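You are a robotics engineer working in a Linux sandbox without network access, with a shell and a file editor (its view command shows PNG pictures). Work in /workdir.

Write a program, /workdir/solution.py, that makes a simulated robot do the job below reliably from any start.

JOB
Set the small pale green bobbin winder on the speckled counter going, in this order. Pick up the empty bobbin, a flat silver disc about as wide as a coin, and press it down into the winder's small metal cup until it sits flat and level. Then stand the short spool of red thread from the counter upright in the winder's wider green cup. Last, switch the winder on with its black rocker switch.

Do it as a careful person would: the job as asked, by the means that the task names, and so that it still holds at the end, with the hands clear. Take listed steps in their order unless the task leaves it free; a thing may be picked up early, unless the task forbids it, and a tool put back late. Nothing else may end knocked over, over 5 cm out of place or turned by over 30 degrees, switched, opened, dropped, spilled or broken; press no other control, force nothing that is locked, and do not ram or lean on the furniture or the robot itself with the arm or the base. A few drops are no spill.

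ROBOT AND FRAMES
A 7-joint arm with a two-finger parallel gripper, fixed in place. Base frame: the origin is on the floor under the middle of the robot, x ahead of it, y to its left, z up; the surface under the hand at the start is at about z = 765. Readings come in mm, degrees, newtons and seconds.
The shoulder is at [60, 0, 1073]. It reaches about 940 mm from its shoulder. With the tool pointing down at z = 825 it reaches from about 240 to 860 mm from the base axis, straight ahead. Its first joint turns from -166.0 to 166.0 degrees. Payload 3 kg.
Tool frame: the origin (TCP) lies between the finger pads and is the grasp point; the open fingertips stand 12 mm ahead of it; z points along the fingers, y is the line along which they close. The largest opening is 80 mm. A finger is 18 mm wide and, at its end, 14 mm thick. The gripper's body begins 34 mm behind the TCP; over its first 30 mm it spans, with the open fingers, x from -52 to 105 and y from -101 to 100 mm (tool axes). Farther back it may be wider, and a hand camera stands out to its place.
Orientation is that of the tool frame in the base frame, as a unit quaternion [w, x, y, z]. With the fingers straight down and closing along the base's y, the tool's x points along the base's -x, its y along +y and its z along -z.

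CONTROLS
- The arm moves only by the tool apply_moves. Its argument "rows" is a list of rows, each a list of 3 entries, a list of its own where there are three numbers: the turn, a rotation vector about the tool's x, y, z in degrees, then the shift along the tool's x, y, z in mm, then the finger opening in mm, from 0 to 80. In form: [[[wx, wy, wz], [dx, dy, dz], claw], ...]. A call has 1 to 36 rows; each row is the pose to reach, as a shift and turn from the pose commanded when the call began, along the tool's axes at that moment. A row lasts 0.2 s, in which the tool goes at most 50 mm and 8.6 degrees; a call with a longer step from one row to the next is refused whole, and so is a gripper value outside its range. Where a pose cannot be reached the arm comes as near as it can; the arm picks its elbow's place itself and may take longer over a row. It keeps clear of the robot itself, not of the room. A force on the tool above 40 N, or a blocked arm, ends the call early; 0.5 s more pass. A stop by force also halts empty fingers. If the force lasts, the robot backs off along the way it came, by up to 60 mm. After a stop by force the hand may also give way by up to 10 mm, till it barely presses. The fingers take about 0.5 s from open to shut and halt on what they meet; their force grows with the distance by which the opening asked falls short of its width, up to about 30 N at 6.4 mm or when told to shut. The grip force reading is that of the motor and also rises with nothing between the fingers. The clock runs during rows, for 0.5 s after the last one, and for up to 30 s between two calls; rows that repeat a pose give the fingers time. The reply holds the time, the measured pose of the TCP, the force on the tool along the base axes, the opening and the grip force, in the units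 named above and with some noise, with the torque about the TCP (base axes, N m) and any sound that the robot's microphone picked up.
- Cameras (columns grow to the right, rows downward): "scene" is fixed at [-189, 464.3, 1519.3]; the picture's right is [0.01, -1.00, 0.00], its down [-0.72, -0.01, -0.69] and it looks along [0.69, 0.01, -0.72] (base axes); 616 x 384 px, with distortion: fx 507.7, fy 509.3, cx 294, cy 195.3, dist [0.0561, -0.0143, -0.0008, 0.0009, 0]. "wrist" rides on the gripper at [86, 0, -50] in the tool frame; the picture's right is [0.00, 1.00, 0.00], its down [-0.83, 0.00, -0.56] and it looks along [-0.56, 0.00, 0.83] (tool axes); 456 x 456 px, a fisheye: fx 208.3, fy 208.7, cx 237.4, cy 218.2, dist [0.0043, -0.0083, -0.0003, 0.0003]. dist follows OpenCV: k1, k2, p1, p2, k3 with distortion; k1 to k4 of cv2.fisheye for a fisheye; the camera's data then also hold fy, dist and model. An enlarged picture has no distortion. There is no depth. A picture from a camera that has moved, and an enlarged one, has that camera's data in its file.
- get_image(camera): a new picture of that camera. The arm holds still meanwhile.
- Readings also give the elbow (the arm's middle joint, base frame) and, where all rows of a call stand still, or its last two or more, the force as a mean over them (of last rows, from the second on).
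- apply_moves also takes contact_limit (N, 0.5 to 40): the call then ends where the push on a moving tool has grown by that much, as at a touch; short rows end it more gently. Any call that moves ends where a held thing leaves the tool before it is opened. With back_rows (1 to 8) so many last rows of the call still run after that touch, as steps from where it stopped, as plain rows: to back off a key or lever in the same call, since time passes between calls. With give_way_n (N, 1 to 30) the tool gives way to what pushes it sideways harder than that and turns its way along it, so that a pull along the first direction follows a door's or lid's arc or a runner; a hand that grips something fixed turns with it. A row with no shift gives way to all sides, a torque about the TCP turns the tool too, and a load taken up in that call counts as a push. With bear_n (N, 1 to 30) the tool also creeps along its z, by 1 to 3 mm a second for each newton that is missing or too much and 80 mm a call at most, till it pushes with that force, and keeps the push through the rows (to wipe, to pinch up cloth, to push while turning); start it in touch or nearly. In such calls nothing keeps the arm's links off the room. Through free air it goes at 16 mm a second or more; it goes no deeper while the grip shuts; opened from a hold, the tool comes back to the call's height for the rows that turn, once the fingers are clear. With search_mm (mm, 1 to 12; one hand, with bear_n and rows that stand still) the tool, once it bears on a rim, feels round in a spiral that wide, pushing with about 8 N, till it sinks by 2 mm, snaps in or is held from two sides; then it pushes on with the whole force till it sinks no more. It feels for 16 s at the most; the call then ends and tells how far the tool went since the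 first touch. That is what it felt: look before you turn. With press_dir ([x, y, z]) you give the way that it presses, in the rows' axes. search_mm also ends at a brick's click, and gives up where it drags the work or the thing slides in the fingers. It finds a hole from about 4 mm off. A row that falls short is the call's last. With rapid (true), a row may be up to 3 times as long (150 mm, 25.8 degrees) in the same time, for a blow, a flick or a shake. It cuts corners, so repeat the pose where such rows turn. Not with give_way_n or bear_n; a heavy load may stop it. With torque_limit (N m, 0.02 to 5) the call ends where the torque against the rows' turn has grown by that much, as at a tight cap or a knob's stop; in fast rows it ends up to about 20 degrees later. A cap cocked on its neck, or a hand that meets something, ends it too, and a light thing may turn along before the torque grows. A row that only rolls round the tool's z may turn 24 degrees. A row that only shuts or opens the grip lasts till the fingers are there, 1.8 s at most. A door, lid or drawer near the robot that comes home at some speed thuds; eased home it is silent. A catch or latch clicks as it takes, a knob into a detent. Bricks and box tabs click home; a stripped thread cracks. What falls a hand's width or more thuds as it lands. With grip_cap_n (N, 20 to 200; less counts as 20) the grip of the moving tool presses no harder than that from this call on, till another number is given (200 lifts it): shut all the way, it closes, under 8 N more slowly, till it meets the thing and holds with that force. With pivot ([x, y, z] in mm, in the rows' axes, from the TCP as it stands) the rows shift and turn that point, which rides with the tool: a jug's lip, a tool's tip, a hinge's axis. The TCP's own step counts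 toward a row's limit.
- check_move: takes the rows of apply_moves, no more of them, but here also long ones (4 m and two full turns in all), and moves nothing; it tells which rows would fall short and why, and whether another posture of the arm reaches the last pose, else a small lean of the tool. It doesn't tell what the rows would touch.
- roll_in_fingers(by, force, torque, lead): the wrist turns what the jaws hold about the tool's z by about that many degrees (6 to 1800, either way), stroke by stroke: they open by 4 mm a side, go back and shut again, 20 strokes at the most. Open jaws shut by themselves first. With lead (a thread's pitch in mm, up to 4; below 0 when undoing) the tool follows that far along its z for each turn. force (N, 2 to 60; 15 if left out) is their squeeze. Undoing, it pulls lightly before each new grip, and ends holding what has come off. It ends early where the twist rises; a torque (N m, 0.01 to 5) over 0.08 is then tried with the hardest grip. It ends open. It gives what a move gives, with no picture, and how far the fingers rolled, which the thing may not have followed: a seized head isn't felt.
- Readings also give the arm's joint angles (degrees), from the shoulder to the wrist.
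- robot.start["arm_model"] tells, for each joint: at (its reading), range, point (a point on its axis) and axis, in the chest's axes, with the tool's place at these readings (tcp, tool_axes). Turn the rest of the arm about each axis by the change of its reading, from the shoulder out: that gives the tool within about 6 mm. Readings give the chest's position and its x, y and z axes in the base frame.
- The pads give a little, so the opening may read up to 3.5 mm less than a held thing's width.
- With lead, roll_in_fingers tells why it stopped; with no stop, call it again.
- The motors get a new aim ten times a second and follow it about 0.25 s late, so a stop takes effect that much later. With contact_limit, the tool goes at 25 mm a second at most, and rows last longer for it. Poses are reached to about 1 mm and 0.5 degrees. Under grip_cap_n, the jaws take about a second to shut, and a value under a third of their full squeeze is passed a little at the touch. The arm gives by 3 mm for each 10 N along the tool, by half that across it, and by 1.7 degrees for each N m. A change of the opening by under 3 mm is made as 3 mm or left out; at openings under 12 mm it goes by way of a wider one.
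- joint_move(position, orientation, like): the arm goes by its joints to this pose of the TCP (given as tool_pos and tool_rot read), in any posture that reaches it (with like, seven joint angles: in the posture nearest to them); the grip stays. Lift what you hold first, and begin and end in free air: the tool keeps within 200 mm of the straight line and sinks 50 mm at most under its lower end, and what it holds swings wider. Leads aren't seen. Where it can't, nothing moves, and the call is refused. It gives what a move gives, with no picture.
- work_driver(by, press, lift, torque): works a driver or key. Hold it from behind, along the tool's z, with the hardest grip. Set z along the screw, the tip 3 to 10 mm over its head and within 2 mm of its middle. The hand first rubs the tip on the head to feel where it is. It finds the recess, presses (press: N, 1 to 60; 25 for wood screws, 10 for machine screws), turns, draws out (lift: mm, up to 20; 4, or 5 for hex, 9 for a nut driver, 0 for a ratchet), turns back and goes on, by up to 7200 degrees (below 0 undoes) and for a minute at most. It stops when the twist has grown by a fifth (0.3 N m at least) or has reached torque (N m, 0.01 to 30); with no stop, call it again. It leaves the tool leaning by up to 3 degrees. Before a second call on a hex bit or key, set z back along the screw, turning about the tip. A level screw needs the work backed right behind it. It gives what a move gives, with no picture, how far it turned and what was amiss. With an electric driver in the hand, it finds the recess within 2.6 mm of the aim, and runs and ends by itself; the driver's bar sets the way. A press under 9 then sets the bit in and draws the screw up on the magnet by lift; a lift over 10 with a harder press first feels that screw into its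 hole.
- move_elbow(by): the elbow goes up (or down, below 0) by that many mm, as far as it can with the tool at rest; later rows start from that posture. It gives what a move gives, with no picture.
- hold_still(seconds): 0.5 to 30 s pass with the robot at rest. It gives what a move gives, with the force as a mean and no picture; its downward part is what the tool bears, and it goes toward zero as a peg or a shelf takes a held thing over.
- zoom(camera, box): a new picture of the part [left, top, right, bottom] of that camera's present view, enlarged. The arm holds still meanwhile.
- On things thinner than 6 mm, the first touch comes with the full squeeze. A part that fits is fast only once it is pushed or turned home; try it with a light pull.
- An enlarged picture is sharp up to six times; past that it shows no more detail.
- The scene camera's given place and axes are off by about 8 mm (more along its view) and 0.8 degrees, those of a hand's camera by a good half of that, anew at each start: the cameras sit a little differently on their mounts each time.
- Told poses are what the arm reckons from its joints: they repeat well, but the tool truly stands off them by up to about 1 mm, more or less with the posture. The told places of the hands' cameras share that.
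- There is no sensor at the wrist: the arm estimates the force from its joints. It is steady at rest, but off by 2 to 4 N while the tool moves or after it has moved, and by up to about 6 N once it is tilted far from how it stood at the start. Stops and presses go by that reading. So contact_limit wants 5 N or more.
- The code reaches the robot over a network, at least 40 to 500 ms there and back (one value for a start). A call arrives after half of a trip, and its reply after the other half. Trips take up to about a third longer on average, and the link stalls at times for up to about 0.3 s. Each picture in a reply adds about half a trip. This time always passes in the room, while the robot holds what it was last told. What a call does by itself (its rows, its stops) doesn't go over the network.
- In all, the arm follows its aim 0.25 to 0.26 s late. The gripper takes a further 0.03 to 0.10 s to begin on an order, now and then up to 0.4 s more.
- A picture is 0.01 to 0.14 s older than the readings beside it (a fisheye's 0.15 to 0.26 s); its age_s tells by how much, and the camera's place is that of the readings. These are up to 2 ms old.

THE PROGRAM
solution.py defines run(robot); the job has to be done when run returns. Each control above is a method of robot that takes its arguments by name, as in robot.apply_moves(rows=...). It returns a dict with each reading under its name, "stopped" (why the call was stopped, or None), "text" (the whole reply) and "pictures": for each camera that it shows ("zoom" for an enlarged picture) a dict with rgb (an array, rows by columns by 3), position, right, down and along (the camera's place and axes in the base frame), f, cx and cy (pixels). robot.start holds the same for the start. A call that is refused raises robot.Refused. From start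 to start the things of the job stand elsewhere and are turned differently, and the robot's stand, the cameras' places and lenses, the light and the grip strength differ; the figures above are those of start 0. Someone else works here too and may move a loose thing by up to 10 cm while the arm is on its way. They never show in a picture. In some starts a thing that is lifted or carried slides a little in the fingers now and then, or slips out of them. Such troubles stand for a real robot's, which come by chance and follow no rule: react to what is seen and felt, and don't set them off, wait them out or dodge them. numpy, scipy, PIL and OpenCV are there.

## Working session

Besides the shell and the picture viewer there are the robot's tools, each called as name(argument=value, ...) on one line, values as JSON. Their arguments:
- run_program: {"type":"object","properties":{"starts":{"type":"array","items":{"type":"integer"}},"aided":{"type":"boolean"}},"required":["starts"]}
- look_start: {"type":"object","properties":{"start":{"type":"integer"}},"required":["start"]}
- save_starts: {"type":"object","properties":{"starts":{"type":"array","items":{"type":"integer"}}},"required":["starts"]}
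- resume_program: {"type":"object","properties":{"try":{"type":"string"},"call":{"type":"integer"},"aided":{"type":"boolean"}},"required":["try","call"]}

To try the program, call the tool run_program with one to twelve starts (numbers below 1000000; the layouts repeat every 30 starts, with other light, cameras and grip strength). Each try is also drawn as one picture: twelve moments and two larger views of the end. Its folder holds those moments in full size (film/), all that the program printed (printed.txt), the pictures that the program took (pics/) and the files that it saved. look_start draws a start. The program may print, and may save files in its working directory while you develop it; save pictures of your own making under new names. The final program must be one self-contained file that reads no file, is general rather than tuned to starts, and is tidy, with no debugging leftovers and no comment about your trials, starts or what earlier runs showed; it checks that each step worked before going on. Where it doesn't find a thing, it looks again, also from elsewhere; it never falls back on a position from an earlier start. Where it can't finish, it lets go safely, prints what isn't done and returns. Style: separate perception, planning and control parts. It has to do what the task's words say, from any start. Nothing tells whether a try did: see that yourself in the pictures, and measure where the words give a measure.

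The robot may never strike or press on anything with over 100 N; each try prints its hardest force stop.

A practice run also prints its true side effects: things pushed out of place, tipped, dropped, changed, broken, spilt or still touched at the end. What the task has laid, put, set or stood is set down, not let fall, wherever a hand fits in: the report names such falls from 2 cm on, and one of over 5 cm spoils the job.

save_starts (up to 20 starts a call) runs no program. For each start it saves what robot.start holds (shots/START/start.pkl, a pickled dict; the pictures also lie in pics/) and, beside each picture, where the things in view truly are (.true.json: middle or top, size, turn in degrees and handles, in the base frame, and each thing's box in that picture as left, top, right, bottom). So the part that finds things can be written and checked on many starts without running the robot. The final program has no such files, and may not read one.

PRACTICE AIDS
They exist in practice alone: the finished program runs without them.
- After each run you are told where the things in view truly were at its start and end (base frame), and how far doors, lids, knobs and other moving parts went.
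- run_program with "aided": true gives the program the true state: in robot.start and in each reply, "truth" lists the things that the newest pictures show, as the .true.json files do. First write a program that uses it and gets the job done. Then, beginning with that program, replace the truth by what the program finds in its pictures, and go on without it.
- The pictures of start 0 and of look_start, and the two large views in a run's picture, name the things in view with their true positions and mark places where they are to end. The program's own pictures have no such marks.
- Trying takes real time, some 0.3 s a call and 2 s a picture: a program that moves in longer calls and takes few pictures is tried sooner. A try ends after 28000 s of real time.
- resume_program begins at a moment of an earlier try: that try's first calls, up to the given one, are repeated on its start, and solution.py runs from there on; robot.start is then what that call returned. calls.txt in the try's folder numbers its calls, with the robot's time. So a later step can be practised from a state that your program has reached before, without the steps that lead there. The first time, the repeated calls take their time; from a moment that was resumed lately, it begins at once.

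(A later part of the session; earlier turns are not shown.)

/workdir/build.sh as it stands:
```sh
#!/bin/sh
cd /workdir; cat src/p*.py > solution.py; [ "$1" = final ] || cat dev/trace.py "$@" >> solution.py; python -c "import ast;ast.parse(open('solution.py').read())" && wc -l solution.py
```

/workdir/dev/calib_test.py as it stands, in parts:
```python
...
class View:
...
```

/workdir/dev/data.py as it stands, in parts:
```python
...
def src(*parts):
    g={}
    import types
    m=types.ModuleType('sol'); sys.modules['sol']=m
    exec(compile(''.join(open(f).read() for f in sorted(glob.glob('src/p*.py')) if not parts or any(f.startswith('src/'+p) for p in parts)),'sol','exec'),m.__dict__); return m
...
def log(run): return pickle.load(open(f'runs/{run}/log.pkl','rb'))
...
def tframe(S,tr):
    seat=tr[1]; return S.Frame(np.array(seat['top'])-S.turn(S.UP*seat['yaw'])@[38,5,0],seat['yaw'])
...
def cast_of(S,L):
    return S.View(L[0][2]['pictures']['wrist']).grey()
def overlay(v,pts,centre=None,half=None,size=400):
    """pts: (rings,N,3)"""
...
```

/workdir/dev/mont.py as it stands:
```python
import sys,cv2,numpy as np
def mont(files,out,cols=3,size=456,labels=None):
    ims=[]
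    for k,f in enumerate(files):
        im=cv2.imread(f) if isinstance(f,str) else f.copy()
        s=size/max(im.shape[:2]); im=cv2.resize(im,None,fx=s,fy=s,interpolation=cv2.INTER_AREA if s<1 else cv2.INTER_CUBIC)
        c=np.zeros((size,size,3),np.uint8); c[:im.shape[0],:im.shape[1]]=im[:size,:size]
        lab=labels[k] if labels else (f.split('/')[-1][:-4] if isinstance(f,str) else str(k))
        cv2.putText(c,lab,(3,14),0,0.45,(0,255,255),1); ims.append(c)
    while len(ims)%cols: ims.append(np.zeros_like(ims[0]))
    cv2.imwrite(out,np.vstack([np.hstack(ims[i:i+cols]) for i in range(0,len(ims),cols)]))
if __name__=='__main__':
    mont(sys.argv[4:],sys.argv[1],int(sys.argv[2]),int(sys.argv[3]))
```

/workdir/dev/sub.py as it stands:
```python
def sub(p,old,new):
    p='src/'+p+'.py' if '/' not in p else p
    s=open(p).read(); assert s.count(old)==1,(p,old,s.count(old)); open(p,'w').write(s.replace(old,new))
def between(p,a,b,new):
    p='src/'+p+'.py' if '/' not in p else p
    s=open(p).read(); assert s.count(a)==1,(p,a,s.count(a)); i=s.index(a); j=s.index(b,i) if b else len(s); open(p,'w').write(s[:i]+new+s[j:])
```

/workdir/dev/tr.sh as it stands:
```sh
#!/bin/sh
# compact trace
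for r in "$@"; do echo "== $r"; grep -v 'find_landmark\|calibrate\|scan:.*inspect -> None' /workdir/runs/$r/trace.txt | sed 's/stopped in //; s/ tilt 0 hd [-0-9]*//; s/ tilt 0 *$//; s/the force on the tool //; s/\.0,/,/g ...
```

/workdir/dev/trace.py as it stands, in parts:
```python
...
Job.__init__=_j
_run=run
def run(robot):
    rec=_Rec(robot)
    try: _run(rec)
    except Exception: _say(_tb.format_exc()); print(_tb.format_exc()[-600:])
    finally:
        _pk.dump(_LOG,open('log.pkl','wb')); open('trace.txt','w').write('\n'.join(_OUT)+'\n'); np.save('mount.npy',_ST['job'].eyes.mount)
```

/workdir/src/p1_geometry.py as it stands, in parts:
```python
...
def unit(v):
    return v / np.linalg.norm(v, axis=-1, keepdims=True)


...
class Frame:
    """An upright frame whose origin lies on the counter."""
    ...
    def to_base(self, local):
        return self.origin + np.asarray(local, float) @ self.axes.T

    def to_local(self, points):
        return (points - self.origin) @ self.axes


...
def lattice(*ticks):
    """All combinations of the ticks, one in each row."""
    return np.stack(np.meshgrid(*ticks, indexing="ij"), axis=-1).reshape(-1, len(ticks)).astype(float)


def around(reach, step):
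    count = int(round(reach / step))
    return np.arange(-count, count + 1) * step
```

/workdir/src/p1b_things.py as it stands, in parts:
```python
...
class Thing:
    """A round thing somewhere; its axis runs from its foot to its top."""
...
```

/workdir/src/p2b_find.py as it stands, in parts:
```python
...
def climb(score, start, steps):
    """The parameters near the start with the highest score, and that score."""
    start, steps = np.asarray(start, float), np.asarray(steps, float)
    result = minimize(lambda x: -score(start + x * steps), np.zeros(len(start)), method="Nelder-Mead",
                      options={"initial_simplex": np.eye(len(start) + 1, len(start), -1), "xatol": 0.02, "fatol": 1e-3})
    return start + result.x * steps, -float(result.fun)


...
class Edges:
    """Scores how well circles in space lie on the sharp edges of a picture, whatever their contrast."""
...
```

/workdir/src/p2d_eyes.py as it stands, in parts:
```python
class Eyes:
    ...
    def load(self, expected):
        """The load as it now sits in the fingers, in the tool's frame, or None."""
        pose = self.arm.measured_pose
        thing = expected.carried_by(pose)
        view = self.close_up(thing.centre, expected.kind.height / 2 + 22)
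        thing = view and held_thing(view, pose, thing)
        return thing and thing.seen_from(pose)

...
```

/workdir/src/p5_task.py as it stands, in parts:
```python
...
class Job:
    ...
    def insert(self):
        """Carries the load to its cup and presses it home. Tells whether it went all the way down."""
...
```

run_program(starts=[132,23,127,26], aided=true)

```text
start 132: the program ran to its end; ended at 183 s after 174 calls; force stops 0; side effects: none; picture: runs/033_start132/film.png
truly, at the start (base frame, mm): empty bobbin middle [107.0, 414.0, 771.0], turned 162.0 degrees; bobbin winder bobbin seat top [483.0, 599.0, 811.0], turned -45.0 degrees; thread spool middle [491.0, 434.0, 786.0], turned -62.0 degrees; bobbin winder spool holder top [435.0, 654.0, 808.0], turned -45.0 degrees; bobbin winder power switch middle [435.0, 605.0, 813.0], turned to -7.0 degrees (shut -7.0, open 7.0); sewing machine handwheel middle [271.0, 662.0, 985.0], turned to 0.0 degrees (shut 0.0, open 360.0); thread spool middle [191.0, 757.0, 1071.0], turned 45.0 degrees; sewing machine stitch dial middle [167.0, 668.0, 915.0], turned to 0.0 degrees (shut 0.0, open 70.0); sewing machine power switch middle [265.0, 668.0, 805.0], turned to -7.0 degrees (shut -7.0, open 7.0); thread spool middle [325.0, 396.0, 786.0], turned 45.0 degrees; sewing machine middle [129.0, 822.0, 915.0], turned -45.0 degrees; bobbin winder spindle cup middle [483.0, 599.0, 811.0], turned to 0.0 degrees (shut 0.0, open 360.0); laminator reverse button middle [562.0, 428.0, 858.0], slid to -0.0 (shut 0.0, open 3.0); bobbin winder middle [453.0, 622.0, 794.0], turned -45.0 degrees
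truly, at the end (base frame, mm): empty bobbin middle [482.0, 597.0, 817.0], turned 70.0 degrees; bobbin winder bobbin seat top [483.0, 599.0, 811.0], turned -47.0 degrees; thread spool middle [491.0, 434.0, 786.0], turned -62.0 degrees; bobbin winder spool holder top [435.0, 654.0, 808.0], turned -45.0 degrees; bobbin winder power switch middle [435.0, 605.0, 813.0], turned to -7.0 degrees (shut -7.0, open 7.0); thread spool middle [325.0, 396.0, 786.0], turned 45.0 degrees; sewing machine handwheel middle [271.0, 662.0, 985.0], turned to 0.0 degrees (shut 0.0, open 360.0); sewing machine power switch middle [265.0, 668.0, 805.0], turned to -7.0 degrees (shut -7.0, open 7.0); bobbin winder spindle cup middle [483.0, 599.0, 811.0], turned to -2.0 degrees (shut 0.0, open 360.0); bobbin winder middle [453.0, 622.0, 794.0], turned -45.0 degrees; sewing machine stitch dial middle [167.0, 668.0, 915.0], turned to 0.0 degrees (shut 0.0, open 70.0); laminator reverse button middle [562.0, 428.0, 858.0], slid to -0.0 (shut 0.0, open 3.0); thread spool middle [191.0, 757.0, 1071.0], turned 45.0 degrees; card in a laminating pouch middle [530.0, 205.0, 795.0], turned -45.0 degrees; sewing machine middle [129.0, 822.0, 915.0], turned -45.0 degrees; laminator middle [651.0, 325.0, 810.0], turned -45.0 degrees
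truly, parts that move: bobbin winder power switch turns from -7 (shut) to 7 (open) degrees: -7 at the start, -7 to -7 on the way, -7 at the end; sewing machine handwheel turns from 0 (shut) to 360 (open) degrees: 0 at the start, 0 to 0 on the way, 0 at the end; sewing machine stitch dial turns from 0 (shut) to 70 (open) degrees: 0 at the start, 0 to 0 on the way, 0 at the end; sewing machine power switch turns from -7 (shut) to 7 (open) degrees: -7 at the start, -7 to -7 on the way, -7 at the end; bobbin winder spindle cup turns from 0 (shut) to 360 (open) degrees: 0 at the start, -2 to 19.2 on the way, -2 at the end; laminator reverse button slides from 0 (shut) to 3 (open) mm: -0 at the start, -0 to -0 on the way, -0 at the end

start 23: the program ran to its end; ended at 182 s after 187 calls; force stops 0; side effects: none; picture: runs/033_start23/film.png
truly, at the start (base frame, mm): empty bobbin middle [370.0, 564.0, 771.0], turned -148.0 degrees; bobbin winder bobbin seat top [483.0, 670.0, 811.0], turned -45.0 degrees; thread spool middle [252.0, 354.0, 786.0], turned -132.0 degrees; bobbin winder spool holder top [435.0, 725.0, 808.0], turned -45.0 degrees; bobbin winder power switch middle [435.0, 675.0, 813.0], turned to -7.0 degrees (shut -7.0, open 7.0); card in a laminating pouch middle [530.0, 276.0, 795.0], turned -45.0 degrees; laminator reverse button middle [562.0, 499.0, 858.0], slid to -0.0 (shut 0.0, open 3.0); thread spool middle [325.0, 467.0, 786.0], turned 45.0 degrees; laminator middle [651.0, 396.0, 810.0], turned -45.0 degrees
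truly, at the end (base frame, mm): empty bobbin middle [480.0, 670.0, 819.0], turned 1.0 degrees; bobbin winder bobbin seat top [483.0, 670.0, 811.0], turned -42.0 degrees; thread spool middle [252.0, 354.0, 786.0], turned -132.0 degrees; bobbin winder spool holder top [435.0, 725.0, 808.0], turned -45.0 degrees; bobbin winder power switch middle [435.0, 675.0, 813.0], turned to -7.0 degrees (shut -7.0, open 7.0); thread spool middle [325.0, 467.0, 786.0], turned 45.0 degrees; sewing machine handwheel middle [271.0, 733.0, 985.0], turned to 0.0 degrees (shut 0.0, open 360.0); sewing machine power switch middle [265.0, 739.0, 805.0], turned to -7.0 degrees (shut -7.0, open 7.0); bobbin winder spindle cup middle [483.0, 670.0, 811.0], turned to 3.4 degrees (shut 0.0, open 360.0); bobbin winder middle [453.0, 693.0, 794.0], turned -45.0 degrees; sewing machine stitch dial middle [166.0, 739.0, 915.0], turned to 0.0 degrees (shut 0.0, open 70.0); laminator reverse button middle [562.0, 499.0, 858.0], slid to -0.0 (shut 0.0, open 3.0); card in a laminating pouch middle [530.0, 276.0, 795.0], turned -45.0 degrees; sewing machine middle [129.0, 893.0, 915.0], turned -45.0 degrees; laminator middle [651.0, 396.0, 810.0], turned -45.0 degrees; bobbin winder cord middle [601.0, 796.0, 796.0]
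truly, parts that move: bobbin winder power switch turns from -7 (shut) to 7 (open) degrees: -7 at the start, -7 to -7 on the way, -7 at the end; laminator reverse button slides from 0 (shut) to 3 (open) mm: -0 at the start, -0 to -0 on the way, -0 at the end; sewing machine handwheel turns from 0 (shut) to 360 (open) degrees: 0 at the start, 0 to 0 on the way, 0 at the end; sewing machine stitch dial turns from 0 (shut) to 70 (open) degrees: 0 at the start, 0 to 0 on the way, 0 at the end; sewing machine power switch turns from -7 (shut) to 7 (open) degrees: -7 at the start, -7 to -7 on the way, -7 at the end; bobbin winder spindle cup turns from 0 (shut) to 360 (open) degrees: 0 at the start, -5.6 to 3.4 on the way, 3.4 at the end; thread drawer slides from 0 (shut) to 379 (open) mm: 0 at the start, 0 to 0 on the way, 0 at the end; bobbins drawer slides from 0 (shut) to 379 (open) mm: 0 at the start, 0 to 0 on the way, 0 at the end

start 127: the program ran to its end; ended at 205 s after 160 calls; force stops 0; side effects: none; picture: runs/033_start127/film.png
truly, at the start (base frame, mm): empty bobbin middle [380.0, 325.0, 771.0], turned -4.0 degrees; bobbin winder bobbin seat top [765.0, 132.0, 811.0], turned -90.0 degrees; thread spool middle [381.0, -9.0, 786.0], turned -31.0 degrees; bobbin winder spool holder top [770.0, 205.0, 808.0], turned -90.0 degrees; bobbin winder power switch middle [735.0, 170.0, 813.0], turned to -7.0 degrees (shut -7.0, open 7.0); sewing machine stitch dial middle [590.0, 405.0, 915.0], turned to 0.0 degrees (shut 0.0, open 70.0); sewing machine handwheel middle [660.0, 326.0, 985.0], turned to 0.0 degrees (shut 0.0, open 360.0); thread spool middle [670.0, 450.0, 1071.0], turned 0.0 degrees; sewing machine middle [673.0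, 540.0, 915.0], turned -90.0 degrees; sewing machine power switch middle [660.0, 335.0, 805.0], turned to -7.0 degrees (shut -7.0, open 7.0); leather bookmark middle [420.0, 570.0, 766.0], turned -90.0 degrees; thread spool middle [510.0, 100.0, 786.0], turned 0.0 degrees; sewing machine foot lever middle [660.0, 609.0, 933.0], turned to 0.2 degrees (shut 0.0, open 40.0); sewing machine reverse button middle [607.0, 690.0, 985.0], slid to -0.0 (shut 0.0, open 3.0); leather bookmark middle [420.0, 625.0, 766.0], turned -90.0 degrees; sewing machine start button middle [607.0, 690.0, 950.0], slid to -0.0 (shut 0.0, open 3.0)
truly, at the end (base frame, mm): empty bobbin middle [765.0, 132.0, 817.0], turned -104.0 degrees; bobbin winder bobbin seat top [765.0, 132.0, 811.0], turned -80.0 degrees; thread spool middle [381.0, -9.0, 786.0], turned -31.0 degrees; bobbin winder spool holder top [770.0, 205.0, 808.0], turned -90.0 degrees; bobbin winder power switch middle [735.0, 170.0, 813.0], turned to -7.0 degrees (shut -7.0, open 7.0); thread spool middle [510.0, 100.0, 786.0], turned 0.0 degrees; sewing machine handwheel middle [660.0, 326.0, 985.0], turned to 0.0 degrees (shut 0.0, open 360.0); sewing machine power switch middle [660.0, 335.0, 805.0], turned to -7.0 degrees (shut -7.0, open 7.0); bobbin winder spindle cup middle [765.0, 132.0, 811.0], turned to 10.3 degrees (shut 0.0, open 360.0); bobbin winder middle [760.0, 170.0, 794.0], turned -90.0 degrees; sewing machine stitch dial middle [590.0, 405.0, 915.0], turned to 0.0 degrees (shut 0.0, open 70.0); laminator reverse button middle [700.0, -45.0, 858.0], slid to -0.0 (shut 0.0, open 3.0); thread spool middle [670.0, 450.0, 1071.0], turned 0.0 degrees; card in a laminating pouch middle [520.0, -180.0, 795.0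], turned -90.0 degrees; sewing machine middle [673.0, 540.0, 915.0], turned -90.0 degrees; laminator middle [690.0, -180.0, 810.0], turned -90.0 degrees
truly, parts that move: bobbin winder power switch turns from -7 (shut) to 7 (open) degrees: -7 at the start, -7 to -7 on the way, -7 at the end; sewing machine stitch dial turns from 0 (shut) to 70 (open) degrees: 0 at the start, 0 to 0 on the way, 0 at the end; sewing machine handwheel turns from 0 (shut) to 360 (open) degrees: 0 at the start, 0 to 0 on the way, 0 at the end; sewing machine power switch turns from -7 (shut) to 7 (open) degrees: -7 at the start, -7 to -7 on the way, -7 at the end; sewing machine foot lever turns from 0 (shut) to 40 (open) degrees: 0.2 at the start, 0.2 to 0.2 on the way, 0.2 at the end; sewing machine reverse button slides from 0 (shut) to 3 (open) mm: -0 at the start, -0 to -0 on the way, -0 at the end; sewing machine start button slides from 0 (shut) to 3 (open) mm: -0 at the start, -0 to -0 on the way, -0 at the end; laminator reverse button slides from 0 (shut) to 3 (open) mm: -0 at the start, -0 to -0 on the way, -0 at the end

start 26: the program ran to its end; ended at 194 s after 164 calls; force stops 0; side effects: none; picture: runs/033_start26/film.png
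truly, at the start (base frame, mm): empty bobbin middle [282.0, 472.0, 771.0], turned 1.0 degrees; bobbin winder bobbin seat top [483.0, 599.0, 811.0], turned -45.0 degrees; thread spool middle [196.0, 395.0, 786.0], turned 78.0 degrees; bobbin winder spool holder top [435.0, 654.0, 808.0], turned -45.0 degrees; bobbin winder power switch middle [435.0, 605.0, 813.0], turned to -7.0 degrees (shut -7.0, open 7.0); laminator reverse button middle [562.0, 428.0, 858.0], slid to -0.0 (shut 0.0, open 3.0); card in a laminating pouch middle [530.0, 205.0, 795.0], turned -45.0 degrees; thread spool middle [325.0, 396.0, 786.0], turned 45.0 degrees
truly, at the end (base frame, mm): empty bobbin middle [483.0, 601.0, 819.0], turned -106.0 degrees; bobbin winder bobbin seat top [483.0, 599.0, 811.0], turned -40.0 degrees; thread spool middle [196.0, 395.0, 786.0], turned 78.0 degrees; bobbin winder spool holder top [435.0, 654.0, 808.0], turned -45.0 degrees; bobbin winder power switch middle [435.0, 605.0, 813.0], turned to -7.0 degrees (shut -7.0, open 7.0); thread spool middle [325.0, 396.0, 786.0], turned 45.0 degrees; sewing machine handwheel middle [271.0, 662.0, 985.0], turned to 0.0 degrees (shut 0.0, open 360.0); sewing machine power switch middle [265.0, 668.0, 805.0], turned to -7.0 degrees (shut -7.0, open 7.0); bobbin winder spindle cup middle [483.0, 599.0, 811.0], turned to 5.1 degrees (shut 0.0, open 360.0); bobbin winder middle [453.0, 622.0, 794.0], turned -45.0 degrees; sewing machine stitch dial middle [167.0, 668.0, 915.0], turned to 0.0 degrees (shut 0.0, open 70.0); laminator reverse button middle [562.0, 428.0, 858.0], slid to -0.0 (shut 0.0, open 3.0); thread spool middle [191.0, 757.0, 1071.0], turned 45.0 degrees; card in a laminating pouch middle [530.0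, 205.0, 795.0], turned -45.0 degrees; sewing machine middle [129.0, 822.0, 915.0], turned -45.0 degrees; laminator middle [651.0, 325.0, 810.0], turned -45.0 degrees
truly, parts that move: bobbin winder power switch turns from -7 (shut) to 7 (open) degrees: -7 at the start, -7 to -7 on the way, -7 at the end; laminator reverse button slides from 0 (shut) to 3 (open) mm: -0 at the start, -0 to -0 on the way, -0 at the end; sewing machine handwheel turns from 0 (shut) to 360 (open) degrees: 0 at the start, 0 to 0 on the way, 0 at the end; sewing machine stitch dial turns from 0 (shut) to 70 (open) degrees: 0 at the start, 0 to 0 on the way, 0 at the end; sewing machine power switch turns from -7 (shut) to 7 (open) degrees: -7 at the start, -7 to -7 on the way, -7 at the end; bobbin winder spindle cup turns from 0 (shut) to 360 (open) degrees: 0 at the start, -16.2 to 5.1 on the way, 5.1 at the end
```

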